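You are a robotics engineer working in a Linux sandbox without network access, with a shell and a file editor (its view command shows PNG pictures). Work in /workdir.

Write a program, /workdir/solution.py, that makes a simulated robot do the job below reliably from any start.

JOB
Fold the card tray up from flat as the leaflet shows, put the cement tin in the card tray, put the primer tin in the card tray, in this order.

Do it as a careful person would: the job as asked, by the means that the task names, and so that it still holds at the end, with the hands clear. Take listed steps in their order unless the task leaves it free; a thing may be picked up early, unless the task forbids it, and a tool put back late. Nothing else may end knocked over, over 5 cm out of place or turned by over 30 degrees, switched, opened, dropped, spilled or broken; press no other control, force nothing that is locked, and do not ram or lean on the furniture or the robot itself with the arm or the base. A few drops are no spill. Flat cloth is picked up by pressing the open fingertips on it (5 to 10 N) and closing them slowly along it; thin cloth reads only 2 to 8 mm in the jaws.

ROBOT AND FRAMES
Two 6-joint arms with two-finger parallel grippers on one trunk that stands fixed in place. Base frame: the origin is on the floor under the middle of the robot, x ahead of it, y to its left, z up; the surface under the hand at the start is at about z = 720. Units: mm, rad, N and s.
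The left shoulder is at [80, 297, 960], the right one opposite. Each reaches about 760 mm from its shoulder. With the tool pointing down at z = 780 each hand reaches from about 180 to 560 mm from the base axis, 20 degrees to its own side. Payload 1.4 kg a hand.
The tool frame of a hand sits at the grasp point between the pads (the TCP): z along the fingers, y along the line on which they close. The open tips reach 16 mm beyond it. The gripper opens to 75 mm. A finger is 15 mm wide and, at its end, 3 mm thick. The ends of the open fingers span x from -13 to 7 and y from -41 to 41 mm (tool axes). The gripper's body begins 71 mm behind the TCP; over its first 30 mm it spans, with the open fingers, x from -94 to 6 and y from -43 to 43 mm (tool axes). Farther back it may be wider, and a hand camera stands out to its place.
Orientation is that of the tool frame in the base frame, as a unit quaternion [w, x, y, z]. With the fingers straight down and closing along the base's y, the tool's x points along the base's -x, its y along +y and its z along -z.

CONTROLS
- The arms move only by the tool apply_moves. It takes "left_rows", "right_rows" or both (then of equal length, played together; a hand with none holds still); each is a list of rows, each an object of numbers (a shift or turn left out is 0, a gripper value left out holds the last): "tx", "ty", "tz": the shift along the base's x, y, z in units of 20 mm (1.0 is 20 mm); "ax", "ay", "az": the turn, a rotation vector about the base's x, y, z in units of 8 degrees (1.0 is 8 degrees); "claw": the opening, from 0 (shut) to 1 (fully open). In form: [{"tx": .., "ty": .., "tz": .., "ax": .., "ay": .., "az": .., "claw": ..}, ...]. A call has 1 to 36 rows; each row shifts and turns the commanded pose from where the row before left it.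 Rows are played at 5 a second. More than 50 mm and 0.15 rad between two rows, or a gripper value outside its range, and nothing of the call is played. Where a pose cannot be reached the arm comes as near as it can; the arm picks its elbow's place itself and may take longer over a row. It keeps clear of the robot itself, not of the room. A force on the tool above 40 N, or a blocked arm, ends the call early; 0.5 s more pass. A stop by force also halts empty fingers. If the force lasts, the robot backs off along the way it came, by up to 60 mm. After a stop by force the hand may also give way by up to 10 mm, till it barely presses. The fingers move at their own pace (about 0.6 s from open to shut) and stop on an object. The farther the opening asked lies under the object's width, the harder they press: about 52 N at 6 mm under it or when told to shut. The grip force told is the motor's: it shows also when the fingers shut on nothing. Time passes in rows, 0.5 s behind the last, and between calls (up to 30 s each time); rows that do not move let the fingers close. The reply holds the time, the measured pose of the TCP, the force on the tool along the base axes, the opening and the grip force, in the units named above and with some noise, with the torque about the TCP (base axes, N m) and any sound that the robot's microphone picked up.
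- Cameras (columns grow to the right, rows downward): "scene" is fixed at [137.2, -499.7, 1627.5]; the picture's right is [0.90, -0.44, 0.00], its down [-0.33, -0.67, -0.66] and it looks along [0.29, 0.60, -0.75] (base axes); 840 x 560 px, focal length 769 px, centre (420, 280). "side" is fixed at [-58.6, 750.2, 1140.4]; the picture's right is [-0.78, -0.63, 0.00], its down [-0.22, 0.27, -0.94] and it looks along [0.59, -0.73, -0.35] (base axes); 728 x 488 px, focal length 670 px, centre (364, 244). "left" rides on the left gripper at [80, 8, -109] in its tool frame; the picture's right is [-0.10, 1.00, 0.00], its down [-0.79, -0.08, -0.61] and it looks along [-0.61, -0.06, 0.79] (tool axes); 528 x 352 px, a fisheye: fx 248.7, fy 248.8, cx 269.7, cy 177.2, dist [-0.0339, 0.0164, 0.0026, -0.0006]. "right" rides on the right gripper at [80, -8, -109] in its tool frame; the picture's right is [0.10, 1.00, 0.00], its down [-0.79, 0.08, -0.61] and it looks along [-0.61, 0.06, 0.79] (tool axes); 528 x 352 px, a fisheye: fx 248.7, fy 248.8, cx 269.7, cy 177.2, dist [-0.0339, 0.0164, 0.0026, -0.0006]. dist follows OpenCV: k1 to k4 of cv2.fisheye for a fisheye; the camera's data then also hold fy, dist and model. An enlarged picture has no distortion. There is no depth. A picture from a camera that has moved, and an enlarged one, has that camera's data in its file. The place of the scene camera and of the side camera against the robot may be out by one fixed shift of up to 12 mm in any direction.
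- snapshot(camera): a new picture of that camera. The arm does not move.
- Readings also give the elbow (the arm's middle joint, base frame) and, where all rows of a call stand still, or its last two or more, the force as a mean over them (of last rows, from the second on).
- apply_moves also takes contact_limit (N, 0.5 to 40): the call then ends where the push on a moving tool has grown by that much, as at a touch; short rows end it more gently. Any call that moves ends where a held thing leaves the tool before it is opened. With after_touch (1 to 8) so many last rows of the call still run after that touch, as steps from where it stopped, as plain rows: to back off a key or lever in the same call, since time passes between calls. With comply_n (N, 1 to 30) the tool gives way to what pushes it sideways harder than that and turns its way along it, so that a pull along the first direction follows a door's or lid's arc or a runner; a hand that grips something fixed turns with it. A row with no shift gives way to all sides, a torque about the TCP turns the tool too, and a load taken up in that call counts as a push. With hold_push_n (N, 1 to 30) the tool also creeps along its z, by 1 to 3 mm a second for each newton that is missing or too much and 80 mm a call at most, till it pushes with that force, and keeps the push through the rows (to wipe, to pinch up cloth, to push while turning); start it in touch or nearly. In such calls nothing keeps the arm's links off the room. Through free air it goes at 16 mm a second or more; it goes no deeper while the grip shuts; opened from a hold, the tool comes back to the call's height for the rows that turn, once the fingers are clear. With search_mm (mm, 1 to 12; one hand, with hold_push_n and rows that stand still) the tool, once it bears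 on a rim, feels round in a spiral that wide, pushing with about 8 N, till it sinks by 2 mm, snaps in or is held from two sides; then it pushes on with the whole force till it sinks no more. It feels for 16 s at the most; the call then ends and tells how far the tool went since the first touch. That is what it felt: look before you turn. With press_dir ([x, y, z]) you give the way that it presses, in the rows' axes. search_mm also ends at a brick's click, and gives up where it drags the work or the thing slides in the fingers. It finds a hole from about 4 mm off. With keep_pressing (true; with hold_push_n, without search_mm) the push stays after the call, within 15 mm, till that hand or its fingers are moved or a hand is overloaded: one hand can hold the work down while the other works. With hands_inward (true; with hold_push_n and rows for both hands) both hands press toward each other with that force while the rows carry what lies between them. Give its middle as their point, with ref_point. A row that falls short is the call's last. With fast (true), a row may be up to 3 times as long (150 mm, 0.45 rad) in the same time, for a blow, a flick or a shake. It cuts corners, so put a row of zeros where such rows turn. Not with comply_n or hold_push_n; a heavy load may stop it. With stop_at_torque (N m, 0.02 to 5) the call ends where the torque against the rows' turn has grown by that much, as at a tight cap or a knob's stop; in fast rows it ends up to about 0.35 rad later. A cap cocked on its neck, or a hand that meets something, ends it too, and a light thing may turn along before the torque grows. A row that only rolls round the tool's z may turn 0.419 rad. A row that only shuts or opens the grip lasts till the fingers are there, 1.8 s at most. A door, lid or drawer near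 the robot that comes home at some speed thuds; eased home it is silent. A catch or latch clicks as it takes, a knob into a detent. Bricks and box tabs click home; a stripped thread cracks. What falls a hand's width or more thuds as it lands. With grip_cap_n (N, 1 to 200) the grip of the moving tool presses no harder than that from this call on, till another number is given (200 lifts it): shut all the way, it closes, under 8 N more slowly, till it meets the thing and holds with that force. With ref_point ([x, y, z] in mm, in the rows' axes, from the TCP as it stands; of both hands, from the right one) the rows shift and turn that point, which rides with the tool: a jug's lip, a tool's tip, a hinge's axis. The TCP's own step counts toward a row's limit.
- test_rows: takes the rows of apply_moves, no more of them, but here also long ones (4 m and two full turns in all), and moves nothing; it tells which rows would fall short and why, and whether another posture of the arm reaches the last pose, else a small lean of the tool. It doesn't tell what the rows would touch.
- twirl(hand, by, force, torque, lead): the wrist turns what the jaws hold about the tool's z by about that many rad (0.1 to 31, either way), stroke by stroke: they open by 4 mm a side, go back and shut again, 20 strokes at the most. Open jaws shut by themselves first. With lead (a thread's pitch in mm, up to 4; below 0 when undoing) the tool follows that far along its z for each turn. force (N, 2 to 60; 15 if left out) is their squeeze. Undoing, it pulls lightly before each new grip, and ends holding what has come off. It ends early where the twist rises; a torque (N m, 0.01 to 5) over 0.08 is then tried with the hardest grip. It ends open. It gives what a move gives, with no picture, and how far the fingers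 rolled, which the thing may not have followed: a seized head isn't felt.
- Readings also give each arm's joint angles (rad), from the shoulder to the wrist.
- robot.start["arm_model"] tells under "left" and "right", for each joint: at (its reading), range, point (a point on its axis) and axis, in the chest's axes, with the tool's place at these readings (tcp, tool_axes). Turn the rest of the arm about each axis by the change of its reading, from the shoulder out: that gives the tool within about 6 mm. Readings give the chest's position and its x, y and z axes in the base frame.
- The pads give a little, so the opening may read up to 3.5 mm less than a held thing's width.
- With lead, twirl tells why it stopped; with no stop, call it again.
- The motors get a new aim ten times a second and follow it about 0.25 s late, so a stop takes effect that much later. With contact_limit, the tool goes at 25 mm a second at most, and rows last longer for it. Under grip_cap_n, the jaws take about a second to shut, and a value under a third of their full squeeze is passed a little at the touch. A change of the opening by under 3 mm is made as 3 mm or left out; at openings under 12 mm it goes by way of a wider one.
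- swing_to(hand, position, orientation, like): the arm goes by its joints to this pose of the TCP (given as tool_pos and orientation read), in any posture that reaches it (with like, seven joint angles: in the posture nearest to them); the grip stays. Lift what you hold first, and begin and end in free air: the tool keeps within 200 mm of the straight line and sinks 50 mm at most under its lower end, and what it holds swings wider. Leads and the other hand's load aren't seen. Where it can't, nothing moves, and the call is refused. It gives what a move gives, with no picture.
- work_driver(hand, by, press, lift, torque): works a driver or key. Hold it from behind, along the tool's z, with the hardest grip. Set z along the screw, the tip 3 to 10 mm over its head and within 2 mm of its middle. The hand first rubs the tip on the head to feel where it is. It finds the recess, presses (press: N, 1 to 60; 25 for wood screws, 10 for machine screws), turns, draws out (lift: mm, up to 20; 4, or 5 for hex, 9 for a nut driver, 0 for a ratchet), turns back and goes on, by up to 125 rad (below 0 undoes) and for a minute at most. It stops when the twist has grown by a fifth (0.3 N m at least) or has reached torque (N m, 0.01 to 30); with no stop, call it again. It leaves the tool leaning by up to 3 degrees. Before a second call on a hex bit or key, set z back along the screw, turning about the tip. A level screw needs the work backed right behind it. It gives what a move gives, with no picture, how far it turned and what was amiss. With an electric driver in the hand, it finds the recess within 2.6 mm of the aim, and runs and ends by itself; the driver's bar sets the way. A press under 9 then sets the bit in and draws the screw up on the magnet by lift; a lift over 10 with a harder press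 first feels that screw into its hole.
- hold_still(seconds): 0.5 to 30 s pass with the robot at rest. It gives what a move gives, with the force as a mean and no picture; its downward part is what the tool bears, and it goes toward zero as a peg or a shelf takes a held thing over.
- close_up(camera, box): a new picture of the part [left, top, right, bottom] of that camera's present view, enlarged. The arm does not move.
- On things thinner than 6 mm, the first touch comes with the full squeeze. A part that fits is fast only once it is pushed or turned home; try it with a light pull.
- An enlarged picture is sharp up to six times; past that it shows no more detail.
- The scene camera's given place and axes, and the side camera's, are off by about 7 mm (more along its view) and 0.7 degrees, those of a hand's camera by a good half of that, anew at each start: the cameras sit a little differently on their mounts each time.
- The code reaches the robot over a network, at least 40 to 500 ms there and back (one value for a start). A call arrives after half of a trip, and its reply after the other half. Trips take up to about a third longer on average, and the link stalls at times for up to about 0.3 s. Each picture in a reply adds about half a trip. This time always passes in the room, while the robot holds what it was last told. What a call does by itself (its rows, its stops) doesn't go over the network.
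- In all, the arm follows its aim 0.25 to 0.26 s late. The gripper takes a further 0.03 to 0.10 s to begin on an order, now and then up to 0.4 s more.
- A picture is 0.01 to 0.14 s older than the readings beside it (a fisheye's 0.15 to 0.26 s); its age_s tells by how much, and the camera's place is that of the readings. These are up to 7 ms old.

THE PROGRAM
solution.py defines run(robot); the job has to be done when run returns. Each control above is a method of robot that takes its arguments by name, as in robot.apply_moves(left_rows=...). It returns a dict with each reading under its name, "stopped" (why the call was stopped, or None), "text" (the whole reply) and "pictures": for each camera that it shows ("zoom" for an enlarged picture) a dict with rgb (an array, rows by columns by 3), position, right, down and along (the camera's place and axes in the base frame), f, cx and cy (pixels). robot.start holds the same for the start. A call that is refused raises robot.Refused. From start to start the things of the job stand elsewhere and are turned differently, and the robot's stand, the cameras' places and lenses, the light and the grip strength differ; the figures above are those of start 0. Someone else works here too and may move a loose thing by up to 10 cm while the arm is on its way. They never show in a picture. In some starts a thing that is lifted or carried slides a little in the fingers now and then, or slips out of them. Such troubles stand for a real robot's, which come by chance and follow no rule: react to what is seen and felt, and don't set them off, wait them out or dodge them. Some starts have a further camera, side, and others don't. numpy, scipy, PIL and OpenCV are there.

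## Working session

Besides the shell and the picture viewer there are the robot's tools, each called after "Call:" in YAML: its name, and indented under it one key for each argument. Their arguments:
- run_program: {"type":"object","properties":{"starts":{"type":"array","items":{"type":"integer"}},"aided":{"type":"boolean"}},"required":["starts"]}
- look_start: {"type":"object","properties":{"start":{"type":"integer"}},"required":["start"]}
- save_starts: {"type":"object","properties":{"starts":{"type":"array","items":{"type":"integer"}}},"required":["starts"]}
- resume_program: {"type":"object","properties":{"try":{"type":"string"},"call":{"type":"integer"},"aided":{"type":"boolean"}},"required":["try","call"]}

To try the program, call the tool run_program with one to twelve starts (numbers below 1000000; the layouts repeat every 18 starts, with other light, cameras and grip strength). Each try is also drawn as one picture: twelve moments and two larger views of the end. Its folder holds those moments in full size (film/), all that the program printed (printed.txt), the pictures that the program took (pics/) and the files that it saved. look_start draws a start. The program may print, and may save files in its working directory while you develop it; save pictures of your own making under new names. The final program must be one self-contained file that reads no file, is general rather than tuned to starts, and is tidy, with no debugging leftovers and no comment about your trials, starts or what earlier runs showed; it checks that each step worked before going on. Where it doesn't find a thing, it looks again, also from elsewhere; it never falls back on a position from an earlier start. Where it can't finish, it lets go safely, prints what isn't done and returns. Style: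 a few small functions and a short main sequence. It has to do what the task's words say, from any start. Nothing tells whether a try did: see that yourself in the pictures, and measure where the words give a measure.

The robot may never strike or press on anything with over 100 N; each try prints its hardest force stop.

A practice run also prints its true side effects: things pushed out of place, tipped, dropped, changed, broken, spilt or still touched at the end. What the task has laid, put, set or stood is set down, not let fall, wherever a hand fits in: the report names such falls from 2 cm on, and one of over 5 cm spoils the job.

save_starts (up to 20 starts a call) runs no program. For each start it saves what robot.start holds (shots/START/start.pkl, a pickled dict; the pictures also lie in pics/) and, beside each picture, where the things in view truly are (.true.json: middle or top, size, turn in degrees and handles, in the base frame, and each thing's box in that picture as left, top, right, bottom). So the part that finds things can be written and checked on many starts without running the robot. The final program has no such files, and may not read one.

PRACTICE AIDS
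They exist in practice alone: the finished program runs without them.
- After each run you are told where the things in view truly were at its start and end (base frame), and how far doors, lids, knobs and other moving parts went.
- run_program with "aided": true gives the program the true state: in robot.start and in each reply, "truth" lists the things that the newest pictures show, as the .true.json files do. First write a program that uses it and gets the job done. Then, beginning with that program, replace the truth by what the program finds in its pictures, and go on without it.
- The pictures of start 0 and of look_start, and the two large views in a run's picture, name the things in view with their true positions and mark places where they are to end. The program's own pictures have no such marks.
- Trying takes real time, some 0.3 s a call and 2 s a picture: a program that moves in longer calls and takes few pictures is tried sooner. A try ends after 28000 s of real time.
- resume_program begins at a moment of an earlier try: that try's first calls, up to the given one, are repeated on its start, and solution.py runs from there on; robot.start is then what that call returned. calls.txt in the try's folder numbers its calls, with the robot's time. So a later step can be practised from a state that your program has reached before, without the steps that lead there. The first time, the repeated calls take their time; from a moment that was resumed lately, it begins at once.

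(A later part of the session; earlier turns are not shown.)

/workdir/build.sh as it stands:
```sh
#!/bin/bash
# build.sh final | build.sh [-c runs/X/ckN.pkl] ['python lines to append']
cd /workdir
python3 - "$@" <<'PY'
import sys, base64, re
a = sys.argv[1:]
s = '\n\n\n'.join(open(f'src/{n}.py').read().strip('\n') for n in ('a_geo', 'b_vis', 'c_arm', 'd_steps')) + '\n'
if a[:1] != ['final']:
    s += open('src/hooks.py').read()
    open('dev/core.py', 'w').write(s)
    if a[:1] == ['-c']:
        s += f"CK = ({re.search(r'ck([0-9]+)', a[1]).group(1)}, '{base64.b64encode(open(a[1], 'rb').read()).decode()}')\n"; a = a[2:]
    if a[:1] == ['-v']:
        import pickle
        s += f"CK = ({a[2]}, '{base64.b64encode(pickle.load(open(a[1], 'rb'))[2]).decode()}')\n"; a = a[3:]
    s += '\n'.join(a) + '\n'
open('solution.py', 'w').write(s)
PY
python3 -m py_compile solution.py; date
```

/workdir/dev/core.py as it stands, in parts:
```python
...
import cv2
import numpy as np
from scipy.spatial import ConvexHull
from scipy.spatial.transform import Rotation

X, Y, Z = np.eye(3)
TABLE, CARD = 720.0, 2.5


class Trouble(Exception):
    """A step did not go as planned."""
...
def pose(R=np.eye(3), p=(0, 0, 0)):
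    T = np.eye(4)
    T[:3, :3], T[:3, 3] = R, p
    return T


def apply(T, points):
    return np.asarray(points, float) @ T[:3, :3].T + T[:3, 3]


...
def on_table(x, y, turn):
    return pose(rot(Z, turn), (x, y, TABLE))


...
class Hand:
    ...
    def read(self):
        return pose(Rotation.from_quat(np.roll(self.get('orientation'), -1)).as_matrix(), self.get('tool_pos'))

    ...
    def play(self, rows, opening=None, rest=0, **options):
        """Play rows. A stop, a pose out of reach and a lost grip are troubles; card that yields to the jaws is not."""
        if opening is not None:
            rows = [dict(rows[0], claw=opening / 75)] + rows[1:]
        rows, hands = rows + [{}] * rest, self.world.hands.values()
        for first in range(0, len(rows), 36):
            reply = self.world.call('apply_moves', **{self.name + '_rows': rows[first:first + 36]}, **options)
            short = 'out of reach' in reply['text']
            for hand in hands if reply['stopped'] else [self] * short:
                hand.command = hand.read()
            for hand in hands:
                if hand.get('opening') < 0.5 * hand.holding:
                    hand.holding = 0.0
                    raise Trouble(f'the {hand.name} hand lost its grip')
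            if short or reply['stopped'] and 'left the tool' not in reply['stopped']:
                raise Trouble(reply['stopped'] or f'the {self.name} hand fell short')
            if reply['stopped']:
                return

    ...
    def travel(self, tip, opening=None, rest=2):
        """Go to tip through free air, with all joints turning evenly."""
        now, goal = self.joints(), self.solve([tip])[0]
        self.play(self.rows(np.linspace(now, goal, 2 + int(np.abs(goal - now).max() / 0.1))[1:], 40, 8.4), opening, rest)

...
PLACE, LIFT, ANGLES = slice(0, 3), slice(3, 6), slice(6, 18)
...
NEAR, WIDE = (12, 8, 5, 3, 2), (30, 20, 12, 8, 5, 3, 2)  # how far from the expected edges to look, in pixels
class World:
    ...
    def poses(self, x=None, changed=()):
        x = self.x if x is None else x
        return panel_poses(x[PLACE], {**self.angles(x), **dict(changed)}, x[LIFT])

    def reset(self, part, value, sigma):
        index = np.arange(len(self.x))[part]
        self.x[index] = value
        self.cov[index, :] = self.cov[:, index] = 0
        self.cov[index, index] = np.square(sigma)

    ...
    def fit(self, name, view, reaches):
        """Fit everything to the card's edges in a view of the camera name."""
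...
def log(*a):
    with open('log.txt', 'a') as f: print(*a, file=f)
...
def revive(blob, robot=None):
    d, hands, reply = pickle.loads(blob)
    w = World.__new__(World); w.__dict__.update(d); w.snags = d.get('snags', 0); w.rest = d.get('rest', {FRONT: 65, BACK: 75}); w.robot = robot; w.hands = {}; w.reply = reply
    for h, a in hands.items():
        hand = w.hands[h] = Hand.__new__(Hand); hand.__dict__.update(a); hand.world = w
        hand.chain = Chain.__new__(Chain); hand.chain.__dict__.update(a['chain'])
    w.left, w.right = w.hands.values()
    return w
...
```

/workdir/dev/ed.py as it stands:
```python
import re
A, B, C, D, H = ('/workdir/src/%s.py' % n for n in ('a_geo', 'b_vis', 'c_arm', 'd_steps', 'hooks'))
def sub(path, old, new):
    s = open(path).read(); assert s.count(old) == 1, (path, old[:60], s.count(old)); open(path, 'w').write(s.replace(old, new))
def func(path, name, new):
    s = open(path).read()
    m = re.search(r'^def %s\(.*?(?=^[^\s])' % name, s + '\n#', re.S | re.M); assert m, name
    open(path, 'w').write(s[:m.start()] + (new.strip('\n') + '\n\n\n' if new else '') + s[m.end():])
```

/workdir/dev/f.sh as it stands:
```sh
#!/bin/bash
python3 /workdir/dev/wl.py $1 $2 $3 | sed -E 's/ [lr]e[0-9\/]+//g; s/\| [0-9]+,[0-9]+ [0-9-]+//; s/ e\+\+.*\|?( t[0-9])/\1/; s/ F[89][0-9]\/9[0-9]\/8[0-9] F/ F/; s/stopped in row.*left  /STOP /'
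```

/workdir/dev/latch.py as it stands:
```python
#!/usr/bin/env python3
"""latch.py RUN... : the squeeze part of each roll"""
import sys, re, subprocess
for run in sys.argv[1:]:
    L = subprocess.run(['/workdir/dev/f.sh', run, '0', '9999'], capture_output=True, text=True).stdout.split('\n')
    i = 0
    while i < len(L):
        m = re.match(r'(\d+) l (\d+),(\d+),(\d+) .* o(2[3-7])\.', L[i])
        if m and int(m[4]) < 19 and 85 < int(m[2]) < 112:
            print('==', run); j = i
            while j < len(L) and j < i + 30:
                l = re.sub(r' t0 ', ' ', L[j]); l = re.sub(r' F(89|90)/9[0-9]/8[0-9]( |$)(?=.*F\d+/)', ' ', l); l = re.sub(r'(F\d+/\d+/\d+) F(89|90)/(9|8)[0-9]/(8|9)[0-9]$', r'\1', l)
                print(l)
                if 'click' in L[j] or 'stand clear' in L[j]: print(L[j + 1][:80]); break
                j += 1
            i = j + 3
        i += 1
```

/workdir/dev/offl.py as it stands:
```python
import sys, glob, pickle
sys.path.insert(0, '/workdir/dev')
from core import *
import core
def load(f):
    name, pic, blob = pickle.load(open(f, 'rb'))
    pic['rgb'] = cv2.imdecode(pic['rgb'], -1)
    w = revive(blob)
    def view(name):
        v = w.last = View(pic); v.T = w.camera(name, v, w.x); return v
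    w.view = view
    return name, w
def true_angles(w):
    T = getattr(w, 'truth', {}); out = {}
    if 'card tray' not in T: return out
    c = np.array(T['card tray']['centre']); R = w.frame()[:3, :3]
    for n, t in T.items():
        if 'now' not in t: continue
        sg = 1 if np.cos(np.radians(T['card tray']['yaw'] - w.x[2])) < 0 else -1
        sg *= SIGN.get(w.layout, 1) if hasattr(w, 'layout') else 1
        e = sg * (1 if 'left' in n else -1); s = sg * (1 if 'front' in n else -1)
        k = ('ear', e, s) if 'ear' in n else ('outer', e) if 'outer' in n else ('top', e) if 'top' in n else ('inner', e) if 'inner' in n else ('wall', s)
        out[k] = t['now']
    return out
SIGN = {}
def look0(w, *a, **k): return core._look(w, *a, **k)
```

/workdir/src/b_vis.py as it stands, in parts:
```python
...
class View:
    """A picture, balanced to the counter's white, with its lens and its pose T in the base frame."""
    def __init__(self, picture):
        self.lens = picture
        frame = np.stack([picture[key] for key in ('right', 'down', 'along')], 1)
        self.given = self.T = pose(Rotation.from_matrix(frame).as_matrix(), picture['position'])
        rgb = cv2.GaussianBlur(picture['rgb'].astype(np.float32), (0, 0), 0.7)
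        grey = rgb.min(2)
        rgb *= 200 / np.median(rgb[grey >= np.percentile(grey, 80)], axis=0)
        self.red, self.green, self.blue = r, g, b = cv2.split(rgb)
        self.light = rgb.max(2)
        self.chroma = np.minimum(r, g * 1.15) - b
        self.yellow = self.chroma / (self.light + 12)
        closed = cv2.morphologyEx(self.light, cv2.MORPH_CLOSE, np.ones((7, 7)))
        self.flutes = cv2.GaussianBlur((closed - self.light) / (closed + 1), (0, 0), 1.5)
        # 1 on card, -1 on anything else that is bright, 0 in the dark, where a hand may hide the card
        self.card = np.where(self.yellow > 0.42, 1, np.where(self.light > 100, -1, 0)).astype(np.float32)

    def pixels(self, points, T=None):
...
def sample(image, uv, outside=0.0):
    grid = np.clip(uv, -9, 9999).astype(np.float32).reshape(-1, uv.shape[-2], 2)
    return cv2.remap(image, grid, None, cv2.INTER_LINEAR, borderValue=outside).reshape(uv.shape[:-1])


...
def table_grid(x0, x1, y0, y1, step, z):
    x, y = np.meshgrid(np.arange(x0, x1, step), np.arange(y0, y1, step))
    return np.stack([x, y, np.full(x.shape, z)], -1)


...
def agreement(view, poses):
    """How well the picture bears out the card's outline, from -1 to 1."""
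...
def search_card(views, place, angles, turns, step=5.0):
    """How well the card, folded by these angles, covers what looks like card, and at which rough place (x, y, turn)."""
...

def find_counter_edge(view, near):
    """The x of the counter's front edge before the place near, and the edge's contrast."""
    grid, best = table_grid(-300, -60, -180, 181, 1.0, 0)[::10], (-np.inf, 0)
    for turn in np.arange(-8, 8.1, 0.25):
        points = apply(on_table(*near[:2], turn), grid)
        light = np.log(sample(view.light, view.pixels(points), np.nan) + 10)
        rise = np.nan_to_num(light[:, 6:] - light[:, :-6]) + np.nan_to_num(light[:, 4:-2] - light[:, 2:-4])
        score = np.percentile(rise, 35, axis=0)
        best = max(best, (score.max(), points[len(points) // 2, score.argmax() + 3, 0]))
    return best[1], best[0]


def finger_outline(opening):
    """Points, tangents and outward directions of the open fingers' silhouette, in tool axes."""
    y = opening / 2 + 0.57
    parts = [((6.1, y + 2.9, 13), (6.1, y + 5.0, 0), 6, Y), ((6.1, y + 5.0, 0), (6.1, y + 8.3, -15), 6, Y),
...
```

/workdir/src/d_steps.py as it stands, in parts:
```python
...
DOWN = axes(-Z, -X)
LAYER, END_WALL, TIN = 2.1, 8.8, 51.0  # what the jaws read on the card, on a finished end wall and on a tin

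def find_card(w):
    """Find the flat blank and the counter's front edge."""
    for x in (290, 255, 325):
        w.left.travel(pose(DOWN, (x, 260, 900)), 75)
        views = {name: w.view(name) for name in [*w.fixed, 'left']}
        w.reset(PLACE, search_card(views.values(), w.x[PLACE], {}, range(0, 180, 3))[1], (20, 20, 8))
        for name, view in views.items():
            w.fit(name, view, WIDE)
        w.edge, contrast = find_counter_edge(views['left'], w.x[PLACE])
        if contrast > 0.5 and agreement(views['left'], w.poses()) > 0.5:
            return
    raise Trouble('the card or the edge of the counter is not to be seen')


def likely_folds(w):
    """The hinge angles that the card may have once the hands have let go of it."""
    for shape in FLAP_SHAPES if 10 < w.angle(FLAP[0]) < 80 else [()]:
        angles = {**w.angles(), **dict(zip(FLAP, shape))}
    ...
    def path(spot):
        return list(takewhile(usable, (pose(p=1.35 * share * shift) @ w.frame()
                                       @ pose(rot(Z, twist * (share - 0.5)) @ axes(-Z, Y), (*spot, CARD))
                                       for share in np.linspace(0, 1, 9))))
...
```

View /tmp/m.png

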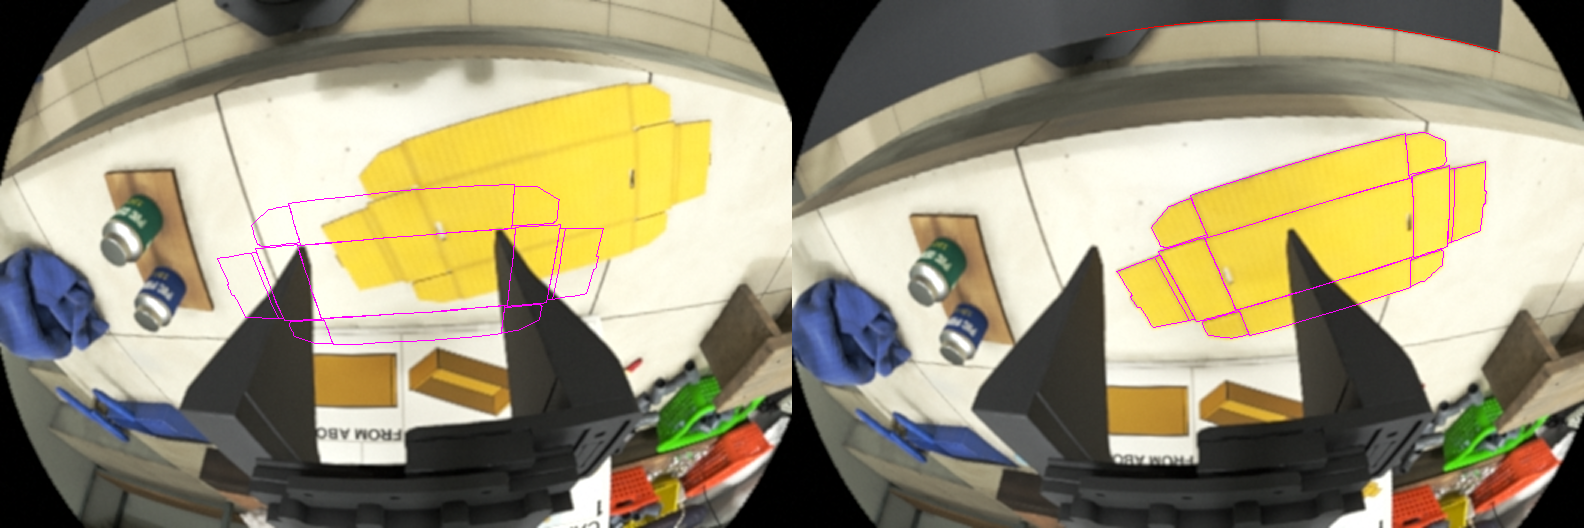

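```bash
cd /workdir && cat > /tmp/t3.py <<'EOF'
exec(open('/workdir/dev/offl.py').read())
import os; os.chdir('/tmp')
data = []
seen = set()
for d in sorted(glob.glob('/workdir/runs/0[456]*_*')):
    if not os.path.exists(d + '/ck1.pkl') or d.split('_')[-1] in seen: continue
    seen.add(d.split('_')[-1])
    w1 = revive(open(d + '/ck1.pkl', 'rb').read())
    if not hasattr(w1, 'truth'): continue
    group = []
    for n in range(1, w1.n + 1):
        f = f'{d}/v{n:03d}.pkl'
        if not os.path.exists(f): continue
        name, w = load(f); group.append((name, f))
        if name != 'left': continue
        views = {}
        for nm, g in group: views[nm] = load(g)[1].view(nm)
        group = []
        w.reset(PLACE, search_card(views.values(), w.x[PLACE], {}, range(0, 180, 3))[1], (20, 20, 8))
        for nm, view in views.items(): w.fit(nm, view, WIDE)
        v = views['left']; e, c = find_counter_edge(v, w.x[PLACE]); off = w1.truth['card tray']['centre'][0] - w.x[0]
        print(d[-12:], n, 'edge', round(e + off, 1), 'contrast', round(float(c), 2), 'agree', round(float(agreement(v, w.poses())), 2))
        data.append((d[-12:], n, load(f)[1].last.lens if False else v.lens, v.T, w.x[PLACE].copy(), off))
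pickle.dump(data, open('/tmp/edges.pkl', 'wb'))
for name, n, lens, T, place, off in data:
    v = View(lens); v.T = T
    e = min((245, 295, 345), key=lambda e: 0) 
    g = table_grid(150 - off, 380 - off, place[1] - 180, place[1] + 181, 10.0, TABLE)
    print(name, n, np.nanmedian(sample(v.light, v.pixels(g), np.nan), 0).astype(int))
EOF
python3 /tmp/t3.py 2>&1 | grep -v Warn
```

```text
  print(name, n, np.nanmedian(sample(v.light, v.pixels(g), np.nan), 0).astype(int))
  print(name, n, np.nanmedian(sample(v.light, v.pixels(g), np.nan), 0).astype(int))
s/046_start0 4 edge 346.0 contrast 1.26 agree 0.98
/046_start17 4 edge 246.0 contrast 0.43 agree 0.99
/046_start17 8 edge 245.0 contrast 1.03 agree 0.99
s/046_start6 4 edge 246.0 contrast 0.85 agree 0.99
s/053_start9 4 edge 245.0 contrast 0.65 agree 0.99
s/057_start1 4 edge 295.0 contrast 0.69 agree 0.99
s/057_start2 4 edge 295.0 contrast 1.25 agree 0.99
s/057_start3 4 edge 345.0 contrast 1.32 agree 0.99
s/057_start4 4 edge 246.0 contrast 0.64 agree 0.99
s/057_start5 4 edge 245.0 contrast 0.74 agree 0.99
/061_start26 4 edge 295.0 contrast 0.48 agree 0.99
/061_start26 8 edge 296.0 contrast 0.46 agree 0.99
/061_start26 12 edge 286.0 contrast 0.57 agree 0.99
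/061_start27 4 edge 245.0 contrast 0.56 agree 0.99
/061_start32 4 edge 245.0 contrast 0.94 agree 0.99
/061_start34 4 edge 345.0 contrast 1.23 agree 0.99
/065_start20 4 edge 295.0 contrast 1.54 agree 0.99
/065_start21 4 edge 344.0 contrast 0.62 agree 0.99
/065_start24 4 edge 246.0 contrast 0.9 agree 0.99
/065_start25 4 edge 296.0 contrast 0.72 agree 0.99
/065_start28 4 edge 247.0 contrast 0.66 agree 0.99
/065_start29 4 edge 296.0 contrast 0.55 agree 0.99
/065_start30 4 edge 295.0 contrast 1.4 agree 0.99
/065_start33 4 edge 234.0 contrast 0.36 agree 0.99
/065_start33 8 edge 163.0 contrast 1.21 agree 0.99
s/046_start0 4 [129 140  69  34  30  67  68  68  63  86  96  87  56  56  57  58  59  75  76  77 203 203 203]
/046_start17 4 [107 117 114  65  44  85 111 106  68  80 164 171 191 200 203 201 204 190 201 201 202 202 185]
/046_start17 8 [ 64  91 105 110 111  95  60  59  72  76 174 185 203 205 207 204 206 188 197 200 202 200 184]
s/046_start6 4 [108 115 112 110 108 102 106 102  59  78 166 173 186 192 192 194 194 194 194 190 195 201 201]
s/053_start9 4 [ 57  21  21  16  42  58  56  42  48  70 191 191 193 198 201 202 205 205 205 205 204 203 205]
s/057_start1 4 [-9223372036854775808 -9223372036854775808                   33                   49                  109                  119                  108                  118                  114
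                   76                   66                   62                   61                   85                  116                  203                  201                  201
                  198                  197                  196                  197                  198]
s/057_start2 4 [ 54  84  80  71  67  60  59  59  61  56  55  58  60  74  76 206 206 206 206 206 204 204 181]
s/057_start3 4 [ 76 116  83  74  60  66  66  67  61  95  92  53  56  55  57  57  51  72  71  75 212 212 213]
s/057_start4 4 [ 58 109 105 102  86  90  96  71  54  77 175 180 194 198 196 196 196 197 200 202 202 202 203]
s/057_start5 4 [138 135 134  86 120 107 127 127  83  87 177 183 189 193 198 206 206 203 204 204 203 206 207]
/061_start26 4 [126 146 141  86 121 138 127 139 136 115  63  61  62  84 135 200 199 200 199 199 197 198 198]
/061_start26 8 [ 59  87 140 142 128 142 139 113  66  63  64  63  79 116 134 202 202 201 195 198 198 199 198]
/061_start26 12 [-9223372036854775808                  177                  160                  150                  149                  147                  143                  137                  137
                  132                  141                  139                   71                   64                  125                  192                  190                  196
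                  199                  200                  199                  200                  199]
/061_start27 4 [-9223372036854775808                   92                   62                   39                   28                   70                   86                   80                   49
                   72                  173                  173                  185                  191                  194                  196                  197                  198
                  200                  200                  199                  199                  200]
/061_start32 4 [ 64 101  94  90  83  76  48  46  60  80 196 196 207 206 207 207 206 206 207 206 206 208 208]
/061_start34 4 [106  89  84  83  73  70  72  67  74  90  83  53  53  52  54  56  50  70  70  74 205 202 202]
/065_start20 4 [ 47  66  65  63  60  55  50  55  49  40  42  42  43  57  58 204 204 208 210 208 210 208 190]
/065_start21 4 [ 81 133 125 101 118 121 120 111 123 129 105  60  59  57  59  61  78 109 111 118 210 211 210]
/065_start24 4 [ 76 120 118 114 102 109 108  88  58  85 176 182 192 197 196 197 198 197 197 194 199 205 207]
/065_start25 4 [ 64 117 110 111 112 112 106 113 110 101  60  57  58  77 113 201 202 203 206 205 192 192 193]
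/065_start28 4 [105 129 121 119 118 104 120 118  82  76 150 156 183 195 201 203 205 205 205 206 206 208 210]
/065_start29 4 [-9223372036854775808                   60                   26                   45                  132                  130                  126                  132                  131
                  123                   69                   68                   68                   91                  135                  202                  202                  202
                  204                  204                  200                  192                  195]
/065_start30 4 [-9223372036854775808                   60                   20                   20                   36                   59                   51                   57                   51
                   44                   48                   49                   50                   63                   65                  203                  206                  208
                  207                  206                  207                  204                  206]
/065_start33 4 [-9223372036854775808                  119                  156                  158                  140                  151                  150                  110                  101
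                  122                  168                  176                  191                  201                  202                  202                  202                  202
                  201                  201                  202                  202                  201]
/065_start33 8 [ 61  60 153 153 141 115 107  92 111 105 188 193 202 203 203 203 203 202 200 202 203 202 202]
```

```bash
cd /workdir && python3 - <<'EOF'
exec(open('dev/ed.py').read())
func(B, 'find_counter_edge', '''
def find_counter_edge(view, near):
    """The x of the counter's front edge: the first long, straight fall in brightness before the place near."""
    grid, falls = table_grid(-300, -60, -180, 181, 1.0, 0)[::10], []
    for turn in np.arange(-4, 4.1, 0.25):
        light = np.log(sample(view.light, view.pixels(apply(on_table(*near[:2], turn), grid)), np.nan) + 10)
        before = sliding_window_view(light[:, :-6], 12, axis=1).max(2)
        falls.append(np.percentile(np.nan_to_num(light[:, 17:] - before), 35, axis=0))
    fall = np.max(falls, axis=0)
    marked = np.flatnonzero(fall > 0.13)
    if not len(marked):
        return np.nan
    first = max(0, marked[-1] - 6)
    return near[0] + grid[0, 14 + first + fall[first:].argmax(), 0]
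''')
sub(A, "import numpy as np\n", "import numpy as np\nfrom numpy.lib.stride_tricks import sliding_window_view\n")
func(D, 'find_card', '''
def find_card(w):
    """Find the flat blank, and the counter's front edge, on which two pictures have to agree."""
    gaps = []
    for x in (290, 262, 305, 250):
        w.left.travel(pose(DOWN, (x, 260, 900)), 75)
        views = {name: w.view(name) for name in [*w.fixed, 'left']}
        w.reset(PLACE, search_card(views.values(), w.x[PLACE], {}, range(0, 180, 3))[1], (20, 20, 8))
        for name, view in views.items():
            w.fit(name, view, WIDE)
        if agreement(views['left'], w.poses()) > 0.5:
            w.edge = find_counter_edge(views['left'], w.x[PLACE])
            if any(abs(w.x[0] - w.edge - gap) < 4 for gap in gaps):
                return
            gaps.append(w.x[0] - w.edge)
    raise Trouble('the card or the edge of the counter is not to be seen')
''')
EOF
./build.sh >/dev/null; cat > /tmp/t4.py <<'EOF'
exec(open('/workdir/dev/offl.py').read())
import os; os.chdir('/tmp')
out = []
for name, n, lens, T, place, off in pickle.load(open('/tmp/edges.pkl', 'rb')):
    v = View(lens); v.T = T; e = find_counter_edge(v, place) + off
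    out.append(f'{name.split("start")[1]}/{n}:{e:.0f}')
    if '33' in name or '26' in name or '28' in name:
        g = table_grid(e - 20 - off, e + 20 - off, place[1] - 180, place[1] + 181, 2.0, TABLE)
        print(name, n, np.nan_to_num(np.nanmedian(sample(v.light, v.pixels(g), np.nan), 0)).astype(int))
print(' '.join(out))
# views after drags
out = []
for d in sorted(glob.glob('/workdir/runs/06[15]_*') + glob.glob('/workdir/runs/057_*')):
    L = [l for l in open(d + '/log.txt') if 'LOOK' in l]
    for l in L[1:2]:
        n = int(l.split()[0]); name, w = load(f'{d}/v{n:03d}.pkl')
        try: v = look0(w, name, WIDE)
        except Trouble: continue
        out.append(f"{d.split('start')[1]}/{n}:{find_counter_edge(v, w.x[PLACE]) + w.truth['card tray']['centre'][0] - w.x[0]:.0f}")
print(' '.join(out))
EOF
python3 /tmp/t4.py 2>&1 | grep -v Warn
```

```text
/061_start26 4 [ 77  82  83  92 109 126 132 135 139 150 178 197 201 201 201 201 201 200 200 200]
/061_start26 8 [ 83  95 115 128 130 131 133 135 138 151 179 198 203 203 204 203 203 202 202 201]
/061_start26 12 [ 64  63  63  63  64  66  75  89 104 124 140 152 172 188 190 189 189 189 190 190]
/065_start28 4 [113 107  90  75  64  56  58  71  79  83  92 131 148 151 150 151 153 155 159 167]
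/065_start33 4 [137 119 110 114 111 111 110 101  96 107 118 120 122 121 123 149 167 169 169 169]
/065_start33 8 [113 113 111 111 111 109 106 103 104 130 171 187 189 189 189 189 191 194 198 200]
0/4:346 17/4:246 17/8:246 6/4:245 9/4:245 1/4:295 2/4:294 3/4:346 4/4:246 5/4:245 26/4:296 26/8:296 26/12:292 27/4:246 32/4:245 34/4:345 20/4:295 21/4:344 24/4:245 25/4:296 28/4:245 29/4:296 30/4:295 33/4:236 33/8:247
0/15:313 1/14:nan 2/15:253 3/15:nan 5/15:214 2/19:264 26/27:nan 27/18:nan 3/19:303 32/19:nan 34/19:278 20/19:257 21/19:322 24/19:214 25/19:257 28/19:207 29/18:257 30/18:254 33/22:nan
```

```bash
cd /workdir && cat > /tmp/t5.py <<'EOF'
exec(open('/workdir/dev/offl.py').read())
def prof(view, near, pct, clip):
    grid, falls = table_grid(-300, -60, -180, 181, 1.0, 0)[::10], []
    for turn in np.arange(-4, 4.1, 0.25):
        light = np.log(sample(np.minimum(view.light, clip), view.pixels(apply(on_table(*near[:2], turn), grid)), np.nan) + 10)
        before = sliding_window_view(light[:, :-6], 12, axis=1).max(2)
        falls.append(np.percentile(np.nan_to_num(light[:, 17:] - before), pct, axis=0))
    return np.max(falls, axis=0), near[0] + grid[0, 14:-3, 0]
for pct in (35, 50, 60):
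    out = []
    for name, n, lens, T, place, off in pickle.load(open('/tmp/edges.pkl', 'rb')):
        v = View(lens); v.T = T; e = find_counter_edge(v, place) + off; e = min((245, 295, 345), key=lambda t: abs(t - e))
        f, x = prof(v, place, pct, 200); x = x + off
        out.append((f[abs(x - e) < 3].max(), f[x > e + 8].max(), name.split('start')[1] + f'/{n}'))
    print(pct, 'weakest true', [(round(a, 2), n) for a, b, n in sorted(out)[:4]], 'strongest false', [(round(b, 2), n) for a, b, n in sorted(out, key=lambda t: -t[1])[:4]])
EOF
python3 /tmp/t5.py 2>&1 | grep -v Warn | sed 's/np.float32//g'
```

```text
35 weakest true [((0.12), '33/4'), ((0.21), '33/8'), ((0.25), '26/12'), ((0.29), '17/4')] strongest false [((0.1), '28/4'), ((0.09), '17/4'), ((0.06), '27/4'), ((0.05), '17/8')]
50 weakest true [((0.14), '33/4'), ((0.29), '26/12'), ((0.33), '26/8'), ((0.33), '26/4')] strongest false [((0.13), '28/4'), ((0.1), '6/4'), ((0.09), '17/4'), ((0.09), '27/4')]
60 weakest true [((0.17), '33/4'), ((0.35), '26/8'), ((0.35), '26/4'), ((0.38), '29/4')] strongest false [((0.19), '6/4'), ((0.16), '28/4'), ((0.14), '32/4'), ((0.13), '27/4')]
```

```bash
cd /workdir && cat > /tmp/t5.py <<'EOF'
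exec(open('/workdir/dev/offl.py').read())
def prof(view, near, pct, gap, win):
    grid, falls = table_grid(-300, -60, -180, 181, 1.0, 0)[::10], []
    for turn in np.arange(-3, 3.1, 0.25):
        light = np.log(np.percentile(sample(np.minimum(view.light, 200), view.pixels(apply(on_table(*near[:2], turn), grid)), 0), pct, axis=0) + 10)
        falls.append(light[win - 1 + gap:] - sliding_window_view(light[:-gap], win).max(1))
    f = np.max(falls, axis=0)
    return f, near[0] + grid[0, win - 1 + gap // 2:, 0][:len(f)]
for pct, gap, win in ((50, 6, 12), (50, 4, 12), (50, 4, 6), (65, 4, 6), (65, 6, 8), (75, 4, 6), (35, 4, 6)):
    out = []
    for name, n, lens, T, place, off in pickle.load(open('/tmp/edges.pkl', 'rb')):
        v = View(lens); v.T = T; e = find_counter_edge(v, place) + off; e = min((245, 295, 345), key=lambda t: abs(t - e))
        f, x = prof(v, place, pct, gap, win); x = x + off
        out.append((f[abs(x - e) < 3].max(), f[x > e + 8].max(), name.split('start')[1] + f'/{n}'))
    print(pct, gap, win, 'weakest true', [(round(a, 2), n) for a, b, n in sorted(out)[:4]], 'strongest false', [(round(b, 2), n) for a, b, n in sorted(out, key=lambda t: -t[1])[:4]])
EOF
python3 /tmp/t5.py 2>&1 | grep -v Warn | sed -E 's/np.float(32|64)//g'
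```

```text
50 6 12 weakest true [((0.3), '33/4'), ((0.32), '26/12'), ((0.34), '26/4'), ((0.34), '26/8')] strongest false [((0.53), '9/4'), ((0.5), '4/4'), ((0.42), '27/4'), ((0.42), '17/4')]
50 4 12 weakest true [((0.23), '26/12'), ((0.28), '33/4'), ((0.29), '26/8'), ((0.3), '26/4')] strongest false [((0.45), '4/4'), ((0.4), '9/4'), ((0.33), '17/4'), ((0.32), '27/4')]
50 4 6 weakest true [((0.23), '26/12'), ((0.29), '33/4'), ((0.29), '26/8'), ((0.3), '26/4')] strongest false [((0.45), '4/4'), ((0.4), '9/4'), ((0.33), '17/4'), ((0.32), '27/4')]
65 4 6 weakest true [((0.13), '33/4'), ((0.25), '33/8'), ((0.25), '26/12'), ((0.28), '26/8')] strongest false [((0.11), '28/4'), ((0.09), '17/4'), ((0.09), '27/4'), ((0.07), '6/4')]
65 6 8 weakest true [((0.17), '33/4'), ((0.24), '33/8'), ((0.33), '26/8'), ((0.33), '26/12')] strongest false [((0.18), '17/4'), ((0.16), '27/4'), ((0.14), '28/4'), ((0.1), '9/4')]
75 4 6 weakest true [((0.13), '33/4'), ((0.16), '33/8'), ((0.23), '26/12'), ((0.27), '29/4')] strongest false [((0.12), '28/4'), ((0.06), '27/4'), ((0.06), '17/4'), ((0.06), '4/4')]
35 4 6 weakest true [((0.23), '33/4'), ((0.3), '26/12'), ((0.32), '26/4'), ((0.33), '26/8')] strongest false [((0.43), '4/4'), ((0.28), '27/4'), ((0.26), '17/4'), ((0.25), '28/4')]
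```

```bash
cd /workdir && python3 - <<'EOF'
exec(open('dev/ed.py').read())
func(B, 'find_counter_edge', '''
def find_counter_edge(view, near):
    """The x of the counter's front edge, between the robot's body and the place near; nan if there is none.

    It is the strongest long, straight fall in brightness, or a clear one just before that."""
    grid, falls = table_grid(BODY + 35 - near[0], -60, -180, 181, 1.0, 0)[::10], []
    for turn in np.arange(-4, 4.1, 0.25):
        light = np.log(sample(view.light, view.pixels(apply(on_table(*near[:2], turn), grid)), np.nan) + 10)
        outside = sliding_window_view(light[:, :-6], 12, axis=1).max(2)
        falls.append(np.percentile(np.nan_to_num(light[:, 17:] - outside), 35, axis=0))
    fall = np.max(falls, axis=0)
    clear = np.flatnonzero(fall[:fall.argmax() + 18] > max(0.11, 0.35 * fall.max()))
    if not len(clear):
        return np.nan
    first = max(0, clear[-1] - 6)
    return near[0] + grid[0, 14 + first + fall[first:clear[-1] + 1].argmax(), 0]
''')
sub(A, "TABLE, CARD = 720.0, 2.5\n", "TABLE, CARD = 720.0, 2.5  # the counter's height and the card's thickness\nBODY = 160.0  # the robot's own body reaches forward to this x\n")
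EOF
./build.sh > /dev/null; python3 /tmp/t4.py 2>&1 | grep -v Warn | grep "^0/4"
for s in 20 21 24 30 25 28 29; do echo "== $s"; dev/latch.py 065_start$s | awk '/^==/{n=0} / o1[67]\.[0-9]g/&&/,(2[5-9]|3[0-9]) F/{n++} /click/{printf "passes %d; ", n+1}'; dev/f.sh 065_start$s 0 999 | grep -A1 " o3[01]\.[0-9]g" | grep -B1 " o2[67]\.[0-9]g" | grep -v "^--" | awk '{split($3,a,","); printf "%s%s %s", a[3], (NR%2?"->":""), (NR%2?"":$7"  ")}'; echo; done
```

```text
0/4:346 17/4:246 17/8:245 6/4:246 9/4:245 1/4:295 2/4:294 3/4:345 4/4:246 5/4:245 26/4:295 26/8:296 26/12:292 27/4:245 32/4:246 34/4:346 20/4:295 21/4:345 24/4:245 25/4:296 28/4:247 29/4:295 30/4:295 33/4:247 33/8:247
== 20
passes 2; passes 1; 45-> 35 w88/88  45-> 34 w88/89  
== 21
passes 2; passes 1; 45-> 33 w87/87  45-> 36 w88/89  
== 24
passes 3; passes 2; 45-> 35 w88/89  45-> 35 w88/89  
== 30
passes 5; passes 1; 45-> 35 w87/88  
== 25
passes 5; passes 2; 45-> 34 w87/89  43-> 35 w88/89  
== 28
passes 3; passes 1; 45-> 35 w88/89  44-> 35 w88/89  
== 29
passes 2; passes 2; 46-> 36 w89/87  44-> 36 w88/89  
```

```bash
cd /workdir && dev/latch.py 065_start30 | head -34 | cut -c1-70; dev/latch.py 065_start25 | head -32 | cut -c1-70
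```

```text
== 065_start30
278 l 97,7,12 F1,-1,3 o25.2g1  w87/88 F90/99/57
280 l 94,7,12 F-1,0,2 o25.2g1  w87/88 F90/98/55
282 l 96,7,12 F-1,2,2 o19.4g44  w87/88 F88/89/72
284 l 98,7,12 F0,2,13 o15.7g33  w87/88 F88/78/89
286 l 102,7,11 F0,-2,13 o8.9g22  w87/88 F89/70/110
288 l 102,7,12 F1,0,3 o8.9g22  w87/88 F89/70/109
290 l 103,7,12 F0,-1,1 o16.9g0  w87/88 F89/69/108
292 l 102,10,28 F-2,0,0 o16.9g0  w87/88 F89/69/108
294 l 101,10,28 F1,0,-1 o10.1g0  w87/88 F89/69/109
296 l 102,10,3 F-4,-1,7 o9.0g24  w87/88 F89/70/109
298 l 103,11,0 F0,-2,4 o8.6g38  w87/88 F89/70/109
300 l 102,12,1 F1,0,-4 o8.6g39  w87/88 F89/70/109
302 l 102,11,0 F1,0,0 o16.6g0  w87/88 F89/69/108
304 l 102,10,28 F0,0,0 o16.6g0  w87/88 F89/69/108
306 l 101,10,28 F0,0,0 o8.5g54 STOP w87/88 F90/69/110
308 l 103,9,27 F-2,-2,22 o8.5g54  w87/88 F90/69/110
310 l 103,9,27 F-2,0,22 o8.8g24  w87/88 F90/69/110
312 l 103,9,27 F-2,-2,12 o8.8g24  w87/88 F90/69/110
314 l 101,10,29 F1,0,1 o16.9g0  w87/88 F87/69/90
316 l 101,10,27 F0,1,-2 o17.1g1  t1 w87/88 F88/74/88
318 l 102,9,29 F1,0,-2 o9.5g4  t1 w87/88 F89/69/109
320 l 104,8,6 F0,-2,6 o9.3g4
   NOTE heard: click  w87/88 F89/84/96
322 l 104,8,6 F1,-1,8 o8.8g32  t0 w87/88 F89/84/96
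== 065_start30
435 l 101,10,14 F0,0,4 o23.5g4  w88/89 F89/98/58
437 l 100,10,14 F1,0,5 o23.5g3  w88/89 F89/98/58
439 l 108,11,14 F-4,0,0 o11.6g0 stopped in row 2 (left hand): the held
   NOTE heard: click  t1 w88/89 F89/80/98
441 l 107,9,2 F1,1,4 o11.6g0  t1 w88/89 F89/80/98 F90/93/87
== 065_start25
268 l 97,9,12 F0,-1,2 o24.8g1  w87/89 F90/99/56
270 l 95,9,12 F-1,-1,2 o24.8g0  w87/89 F90/98/56
272 l 96,9,12 F-1,2,3 o20.0g42  w87/89 F89/90/70
274 l 99,9,11 F-1,2,11 o16.4g38  w87/89 F89/79/87
276 l 99,9,11 F-2,2,12 o15.8g34  w87/89 F89/77/90
278 l 103,9,12 F0,-1,4 o8.8g26  w87/88 F89/70/110
280 l 104,8,12 F-2,0,1 o16.8g0  w87/88 F89/69/108
282 l 102,10,27 F-1,-1,0 o16.8g0  w87/88 F89/69/108
284 l 102,10,27 F-1,-1,1 o8.4g49 STOP w87/88 F90/69/110
286 l 104,10,24 F-2,0,21 o8.4g50  w87/88 F90/69/110
288 l 104,10,24 F-3,-1,20 o8.8g28  w87/88 F90/69/110
290 l 103,10,25 F-2,0,10 o8.8g27  w87/88 F90/69/110
292 l 102,9,16 F0,-1,2 o16.8g0  w87/88 F88/75/94
294 l 101,10,27 F0,1,-2 o17.0g1  t1 w87/88 F88/73/89
296 l 103,8,29 F1,0,-3 o8.4g51  t1 w87/88 F90/69/110
298 l 105,9,21 F-1,-1,19 o8.4g52  w87/88 F90/70/109
300 l 105,9,21 F-2,-1,18 o8.8g28  w87/88 F89/70/109
302 l 105,9,22 F-2,-1,9 o8.8g28  w87/88 F89/70/109
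304 l 104,4,19 F0,-1,2 o16.8g0  w87/88 F89/69/108
306 l 103,11,30 F-1,0,-1 o16.8g0  w87/88 F89/69/108
308 l 103,11,30 F1,0,-2 o10.0g2  w87/88 F89/69/108
310 l 105,9,11 F0,0,9 o10.4g4  w87/88 F89/69/108
312 l 106,9,11 F-2,0,10 o8.6g31  w87/88 F90/70/110
314 l 105,9,12 F-2,1,0 o8.6g31  w87/88 F90/70/110
316 l 105,9,12 F-1,0,0 o16.6g0  w87/88 F89/69/108
318 l 103,8,31 F0,1,-2 o16.6g0  w87/88 F89/69/108
320 l 103,8,31 F0,1,0 o9.6g2  w87/88 F89/69/108
322 l 106,8,20 F0,0,15 o8.6g53
   NOTE heard: click  w87/88 F89/82/97
324 l 106,8,20 F-1,-1,16 o9.0g27  t0 w87/88 F89/82/97
== 065_start25
```

```bash
cd /workdir && for d in runs/057_* runs/061_* runs/065_*; do python3 - $d <<'EOF'
import sys, re, pickle, os
sys.path.insert(0, '/workdir/dev'); from core import *
d = sys.argv[1]; L = open(d + '/log.txt').read().split('\n'); step = ''; out = []
w = revive(open(d + '/ck1.pkl', 'rb').read()); t0 = {k: v['centre'] for k, v in w.truth.items() if 'tin' in k and 'board' not in k}
first = {}; grips = []
for l in L:
    if l.startswith('====='): step = l[6:]
    if 'left the tool' in l or 'held thing' in l:
        if not step.startswith('close'): out.append(step + ':' + l[:4])
    m = re.match(r' +TIN (\w+) \[ *(\S+) +(\S+)', l)
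    if m: first.setdefault(m[1], []).append((float(m[2]), float(m[3])))
    if step.startswith('put') and re.match(r'\d+ \S+ r ', l):
        o = re.search(r' o (\S+)g(\d+)', l)
        if int(o[2]) > 10: grips.append(o[1])
print(d[5:], {k: np.round(np.subtract(v[-1], t0[k + ' tin'][:2])).tolist() for k, v in first.items() if k + ' tin' in t0}, out, sorted(set(grips))[::max(1, len(set(grips)) - 1)])
EOF
done; grep -n -A60 "===== put_cement" runs/065_start29/log.txt | cut -c1-130 | sed -n 10,42p
```

```text
057_start2 {} [] []
057_start3 {} [] []
061_start2 {} [] []
061_start3 {} [] []
065_start33 {} [] []
459-453 640s l 7 [36] -> [ 2. 55. 89.] [  1.  -0. -57.] F [-2.  2. -1.] o 36.0g0 
460-454 646s l 26 [75] -> [130.   0.  98.] [ -0.   0. -57.] F [ 0. -0. -1.] o 75.0g0 
461-455 LOOK l  agree 0.94 cpu 0.2 [369.1 190.1 100.4] w+=88 w-=90 e++=89 e+-=89 o+=90 t+=88 i+=92 e-+=89 e--=89 o-=89 t-=88 i-=92
462-456 651s l 21  -> [283. -13. 198.] [  0.  -0. -57.] F [1. 1. 1.] o 75.0g0 
463-457 654s r 8 [75] -> [-316.   58.  178.] [ -4. -19. -54.] F [ 1. -0.  0.] o 75.0g0 
464-   TIN cement [511.6 -48.5 721. ] 0.71
465-   TIN primer [601.1 -18.8 723.9] 0.24
466-459 657s r 9 [75] -> [-403.   74.  179.] [  5. -19. -54.] F [ 1.  1. -0.] o 75.0g0 
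467-   TIN primer [601.8 -23.  719. ] 0.56
468-461 660s r 8 [75] -> [-276.  -52.  115.] [ 11. -31. -47.] F [-0. -1.  0.] o 75.0g0 
469-   TIN cement [512.1 -44.5 721. ] 0.72
470-463 662s r 4 [75] -> [-265.  -76.   77.] [ 11. -31. -47.] F [-2. -1.  1.] o 75.0g0 
471-   TIN cement [508.1 -45.  725. ] 0.75
472-465 663s r 3  -> [-261.  -86.   61.] [ 11. -31. -47.] F [-1. -1.  0.] o 75.0g0 
473-466 664s r 2  -> [-258.  -88.   60.] [ 10. -31. -47.] F [-1. -1.  0.] o 75.0g0 
474-467 666s r 5  -> [-252. -104.   35.] [ 10. -31. -47.] F [-1. -1.  0.] o 75.0g0 
475-468 669s r 3 [0] -> [-252. -105.   35.] [ 10. -31. -47.] F [-0. -0.  2.] o 51.0g34 
476-469 671s r 8  -> [-255.  -98.  111.] [ 10. -30. -48.] F [ 1. -0. -3.] o 51.0g35 
477-470 675s r 16  -> [ 34.  -5. 115.] [ 24. -21. -47.] F [-2. -2. -2.] o 51.0g35 
478-471 LOOK r  agree 0.93 cpu 0.2 [370.3 191.2 100.6] w+=89 w-=90 e++=89 e+-=89 o+=90 t+=88 i+=92 e-+=89 e--=89 o-=89 t-=88 i-=92
479-472 677s r 3  -> [35. -5. 89.] [ 24. -21. -48.] F [ 1. -0. -1.] o 51.0g35 
480-473 678s r 2  -> [35. -4. 85.] [ 24. -21. -47.] F [ 2.  3. -2.] o 51.0g34 
481-474 679s r 5  -> [36. -4. 42.] [ 25. -22. -47.] F [-2. -3. -1.] o 51.0g34 
482-475 680s r 2  -> [38. -7. 41.] [ 25. -22. -47.] F [ 2.  2. -1.] o 51.0g34 
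483-476 683s r 7  -> [41. -9. 33.] [ 26. -22. -46.] F [-1. -2.  2.] o 51.0g34 
484-477 684s r 3 [60] -> [ 44. -10.  35.] [ 26. -22. -46.] F [-0. -1.  0.] o 59.9g0 
485-478 686s r 6 [68] -> [ 25.   6. 107.] [ 27. -23. -45.] F [ 0.  1. -1.] o 67.9g0 
486-479 688s r 6  -> [  1.  26. 178.] [ 26. -22. -46.] F [ 1.  2. -1.] o 67.9g0 
487-DONE put_cement_tin True call 480 688s [378 189 721] -78.0 t0 bw=89 fw=89 lbe=89 lfe=89 liw=87 low=89 lwt=92 rbe=89 rfe=89 riw
488-===== put_primer_tin
489-481 689s l 1  -> [282. -12. 197.] [  0.   0. -57.] F [-0. -0. -1.] o 75.0g0 
490-482 692s r 14 [75] -> [-201.   35.  185.] [-10. -18. -53.] F [1. 2. 0.] o 74.9g0 
491-   TIN primer [619.1 -22.  718. ] 0.75Traceback (most recent call last):
  File "<stdin>", line 14, in <module>
TypeError: 'NoneType' object is not subscriptable
Traceback (most recent call last):
  File "<stdin>", line 14, in <module>
TypeError: 'NoneType' object is not subscriptable
Traceback (most recent call last):
  File "<stdin>", line 14, in <module>
TypeError: 'NoneType' object is not subscriptable
Traceback (most recent call last):
  File "<stdin>", line 14, in <module>
TypeError: 'NoneType' object is not subscriptable
Traceback (most recent call last):
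  File "<stdin>", line 14, in <module>
TypeError: 'NoneType' object is not subscriptable
Traceback (most recent call last):
  File "<stdin>", line 14, in <module>
TypeError: 'NoneType' object is not subscriptable
Traceback (most recent call last):
  File "<stdin>", line 14, in <module>
TypeError: 'NoneType' object is not subscriptable
Traceback (most recent call last):
  File "<stdin>", line 14, in <module>
TypeError: 'NoneType' object is not subscriptable
Traceback (most recent call last):
  File "<stdin>", line 14, in <module>
TypeError: 'NoneType' object is not subscriptable
Traceback (most recent call last):
  File "<stdin>", line 14, in <module>
TypeError: 'NoneType' object is not subscriptable
Traceback (most recent call last):
  File "<stdin>", line 14, in <module>
TypeError: 'NoneType' object is not subscriptable
Traceback (most recent call last):
  File "<stdin>", line 14, in <module>
TypeError: 'NoneType' object is not subscriptable
Traceback (most recent call last):
  File "<stdin>", line 14, in <module>
TypeError: 'NoneType' object is not subscriptable
Traceback (most recent call last):
  File "<stdin>", line 14, in <module>
TypeError: 'NoneType' object is not subscriptable
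Traceback (most recent call last):
  File "<stdin>", line 14, in <module>
TypeError: 'NoneType' object is not subscriptable
```

```bash
cd /workdir && cat > dev/events.py <<'EOF'
import sys, re, pickle, os
sys.path.insert(0, '/workdir/dev'); from core import *
for d in sys.argv[1:]:
    L = open(d + '/log.txt').read().split('\n'); step = ''; out = []
    w = revive(open(d + '/ck1.pkl', 'rb').read()); t0 = {k: v['centre'] for k, v in getattr(w, 'truth', {}).items() if 'tin' in k and 'board' not in k}
    first = {}; grips = []
    for l in L:
        if l.startswith('====='): step = l[6:]
        if 'held thing' in l and not step.startswith('close'): out.append(step + ':' + l[:4])
        m = re.match(r' +TIN (\w+) \[ *(\S+) +(\S+)', l)
        if m: first.setdefault(m[1], []).append((float(m[2]), float(m[3])))
        o = re.search(r' o (\S+)g(\d+)', l)
        if o and step.startswith('put') and re.match(r'\d+ \S+ r ', l) and int(o[2]) > 10: grips.append(float(o[1]))
    print(d[5:], {k: np.round(np.subtract(v[-1], t0[k + ' tin'][:2])).tolist() for k, v in first.items() if k + ' tin' in t0}, out, (min(grips), max(grips)) if grips else '')
EOF
python3 dev/events.py runs/057_* runs/061_* runs/065_*
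```

```text
057_start0 {'cement': [-6.0, -1.0], 'primer': [-5.0, 1.0]} [] (49.7, 50.8)
057_start1 {'cement': [4.0, 8.0], 'primer': [6.0, 9.0]} [] (49.4, 50.9)
057_start2 {} [] 
057_start3 {} [] 
057_start4 {'cement': [0.0, -6.0], 'primer': [0.0, -4.0]} [] (50.6, 50.9)
057_start5 {'cement': [2.0, -1.0], 'primer': [-1.0, -3.0]} [] (50.8, 51.0)
061_start2 {} [] 
061_start26 {'cement': [-1.0, 1.0], 'primer': [1.0, 6.0]} [] (51.0, 51.3)
061_start27 {'cement': [1.0, -6.0], 'primer': [-1.0, -7.0]} [] (50.8, 50.8)
061_start3 {} [] 
061_start32 {'cement': [9.0, 8.0], 'primer': [5.0, 6.0]} [] (49.9, 49.9)
061_start34 {'cement': [1.0, -8.0], 'primer': [1.0, -5.0]} [] (50.4, 50.5)
065_start20 {'cement': [10.0, 4.0], 'primer': [8.0, -1.0]} [] (50.4, 50.4)
065_start21 {'cement': [4.0, 3.0], 'primer': [2.0, -2.0]} [] (50.5, 50.7)
065_start24 {'cement': [2.0, -3.0], 'primer': [-1.0, -6.0]} [] (51.1, 51.1)
065_start25 {'cement': [2.0, 3.0], 'primer': [1.0, 2.0]} [] (50.8, 50.8)
065_start28 {'cement': [10.0, 3.0], 'primer': [6.0, 0.0]} [] (50.6, 50.6)
065_start29 {'cement': [-12.0, 1.0], 'primer': [-9.0, 3.0]} [] (50.8, 51.0)
065_start30 {'cement': [3.0, 6.0], 'primer': [1.0, 8.0]} [] (50.6, 50.9)
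065_start33 {} [] 
```

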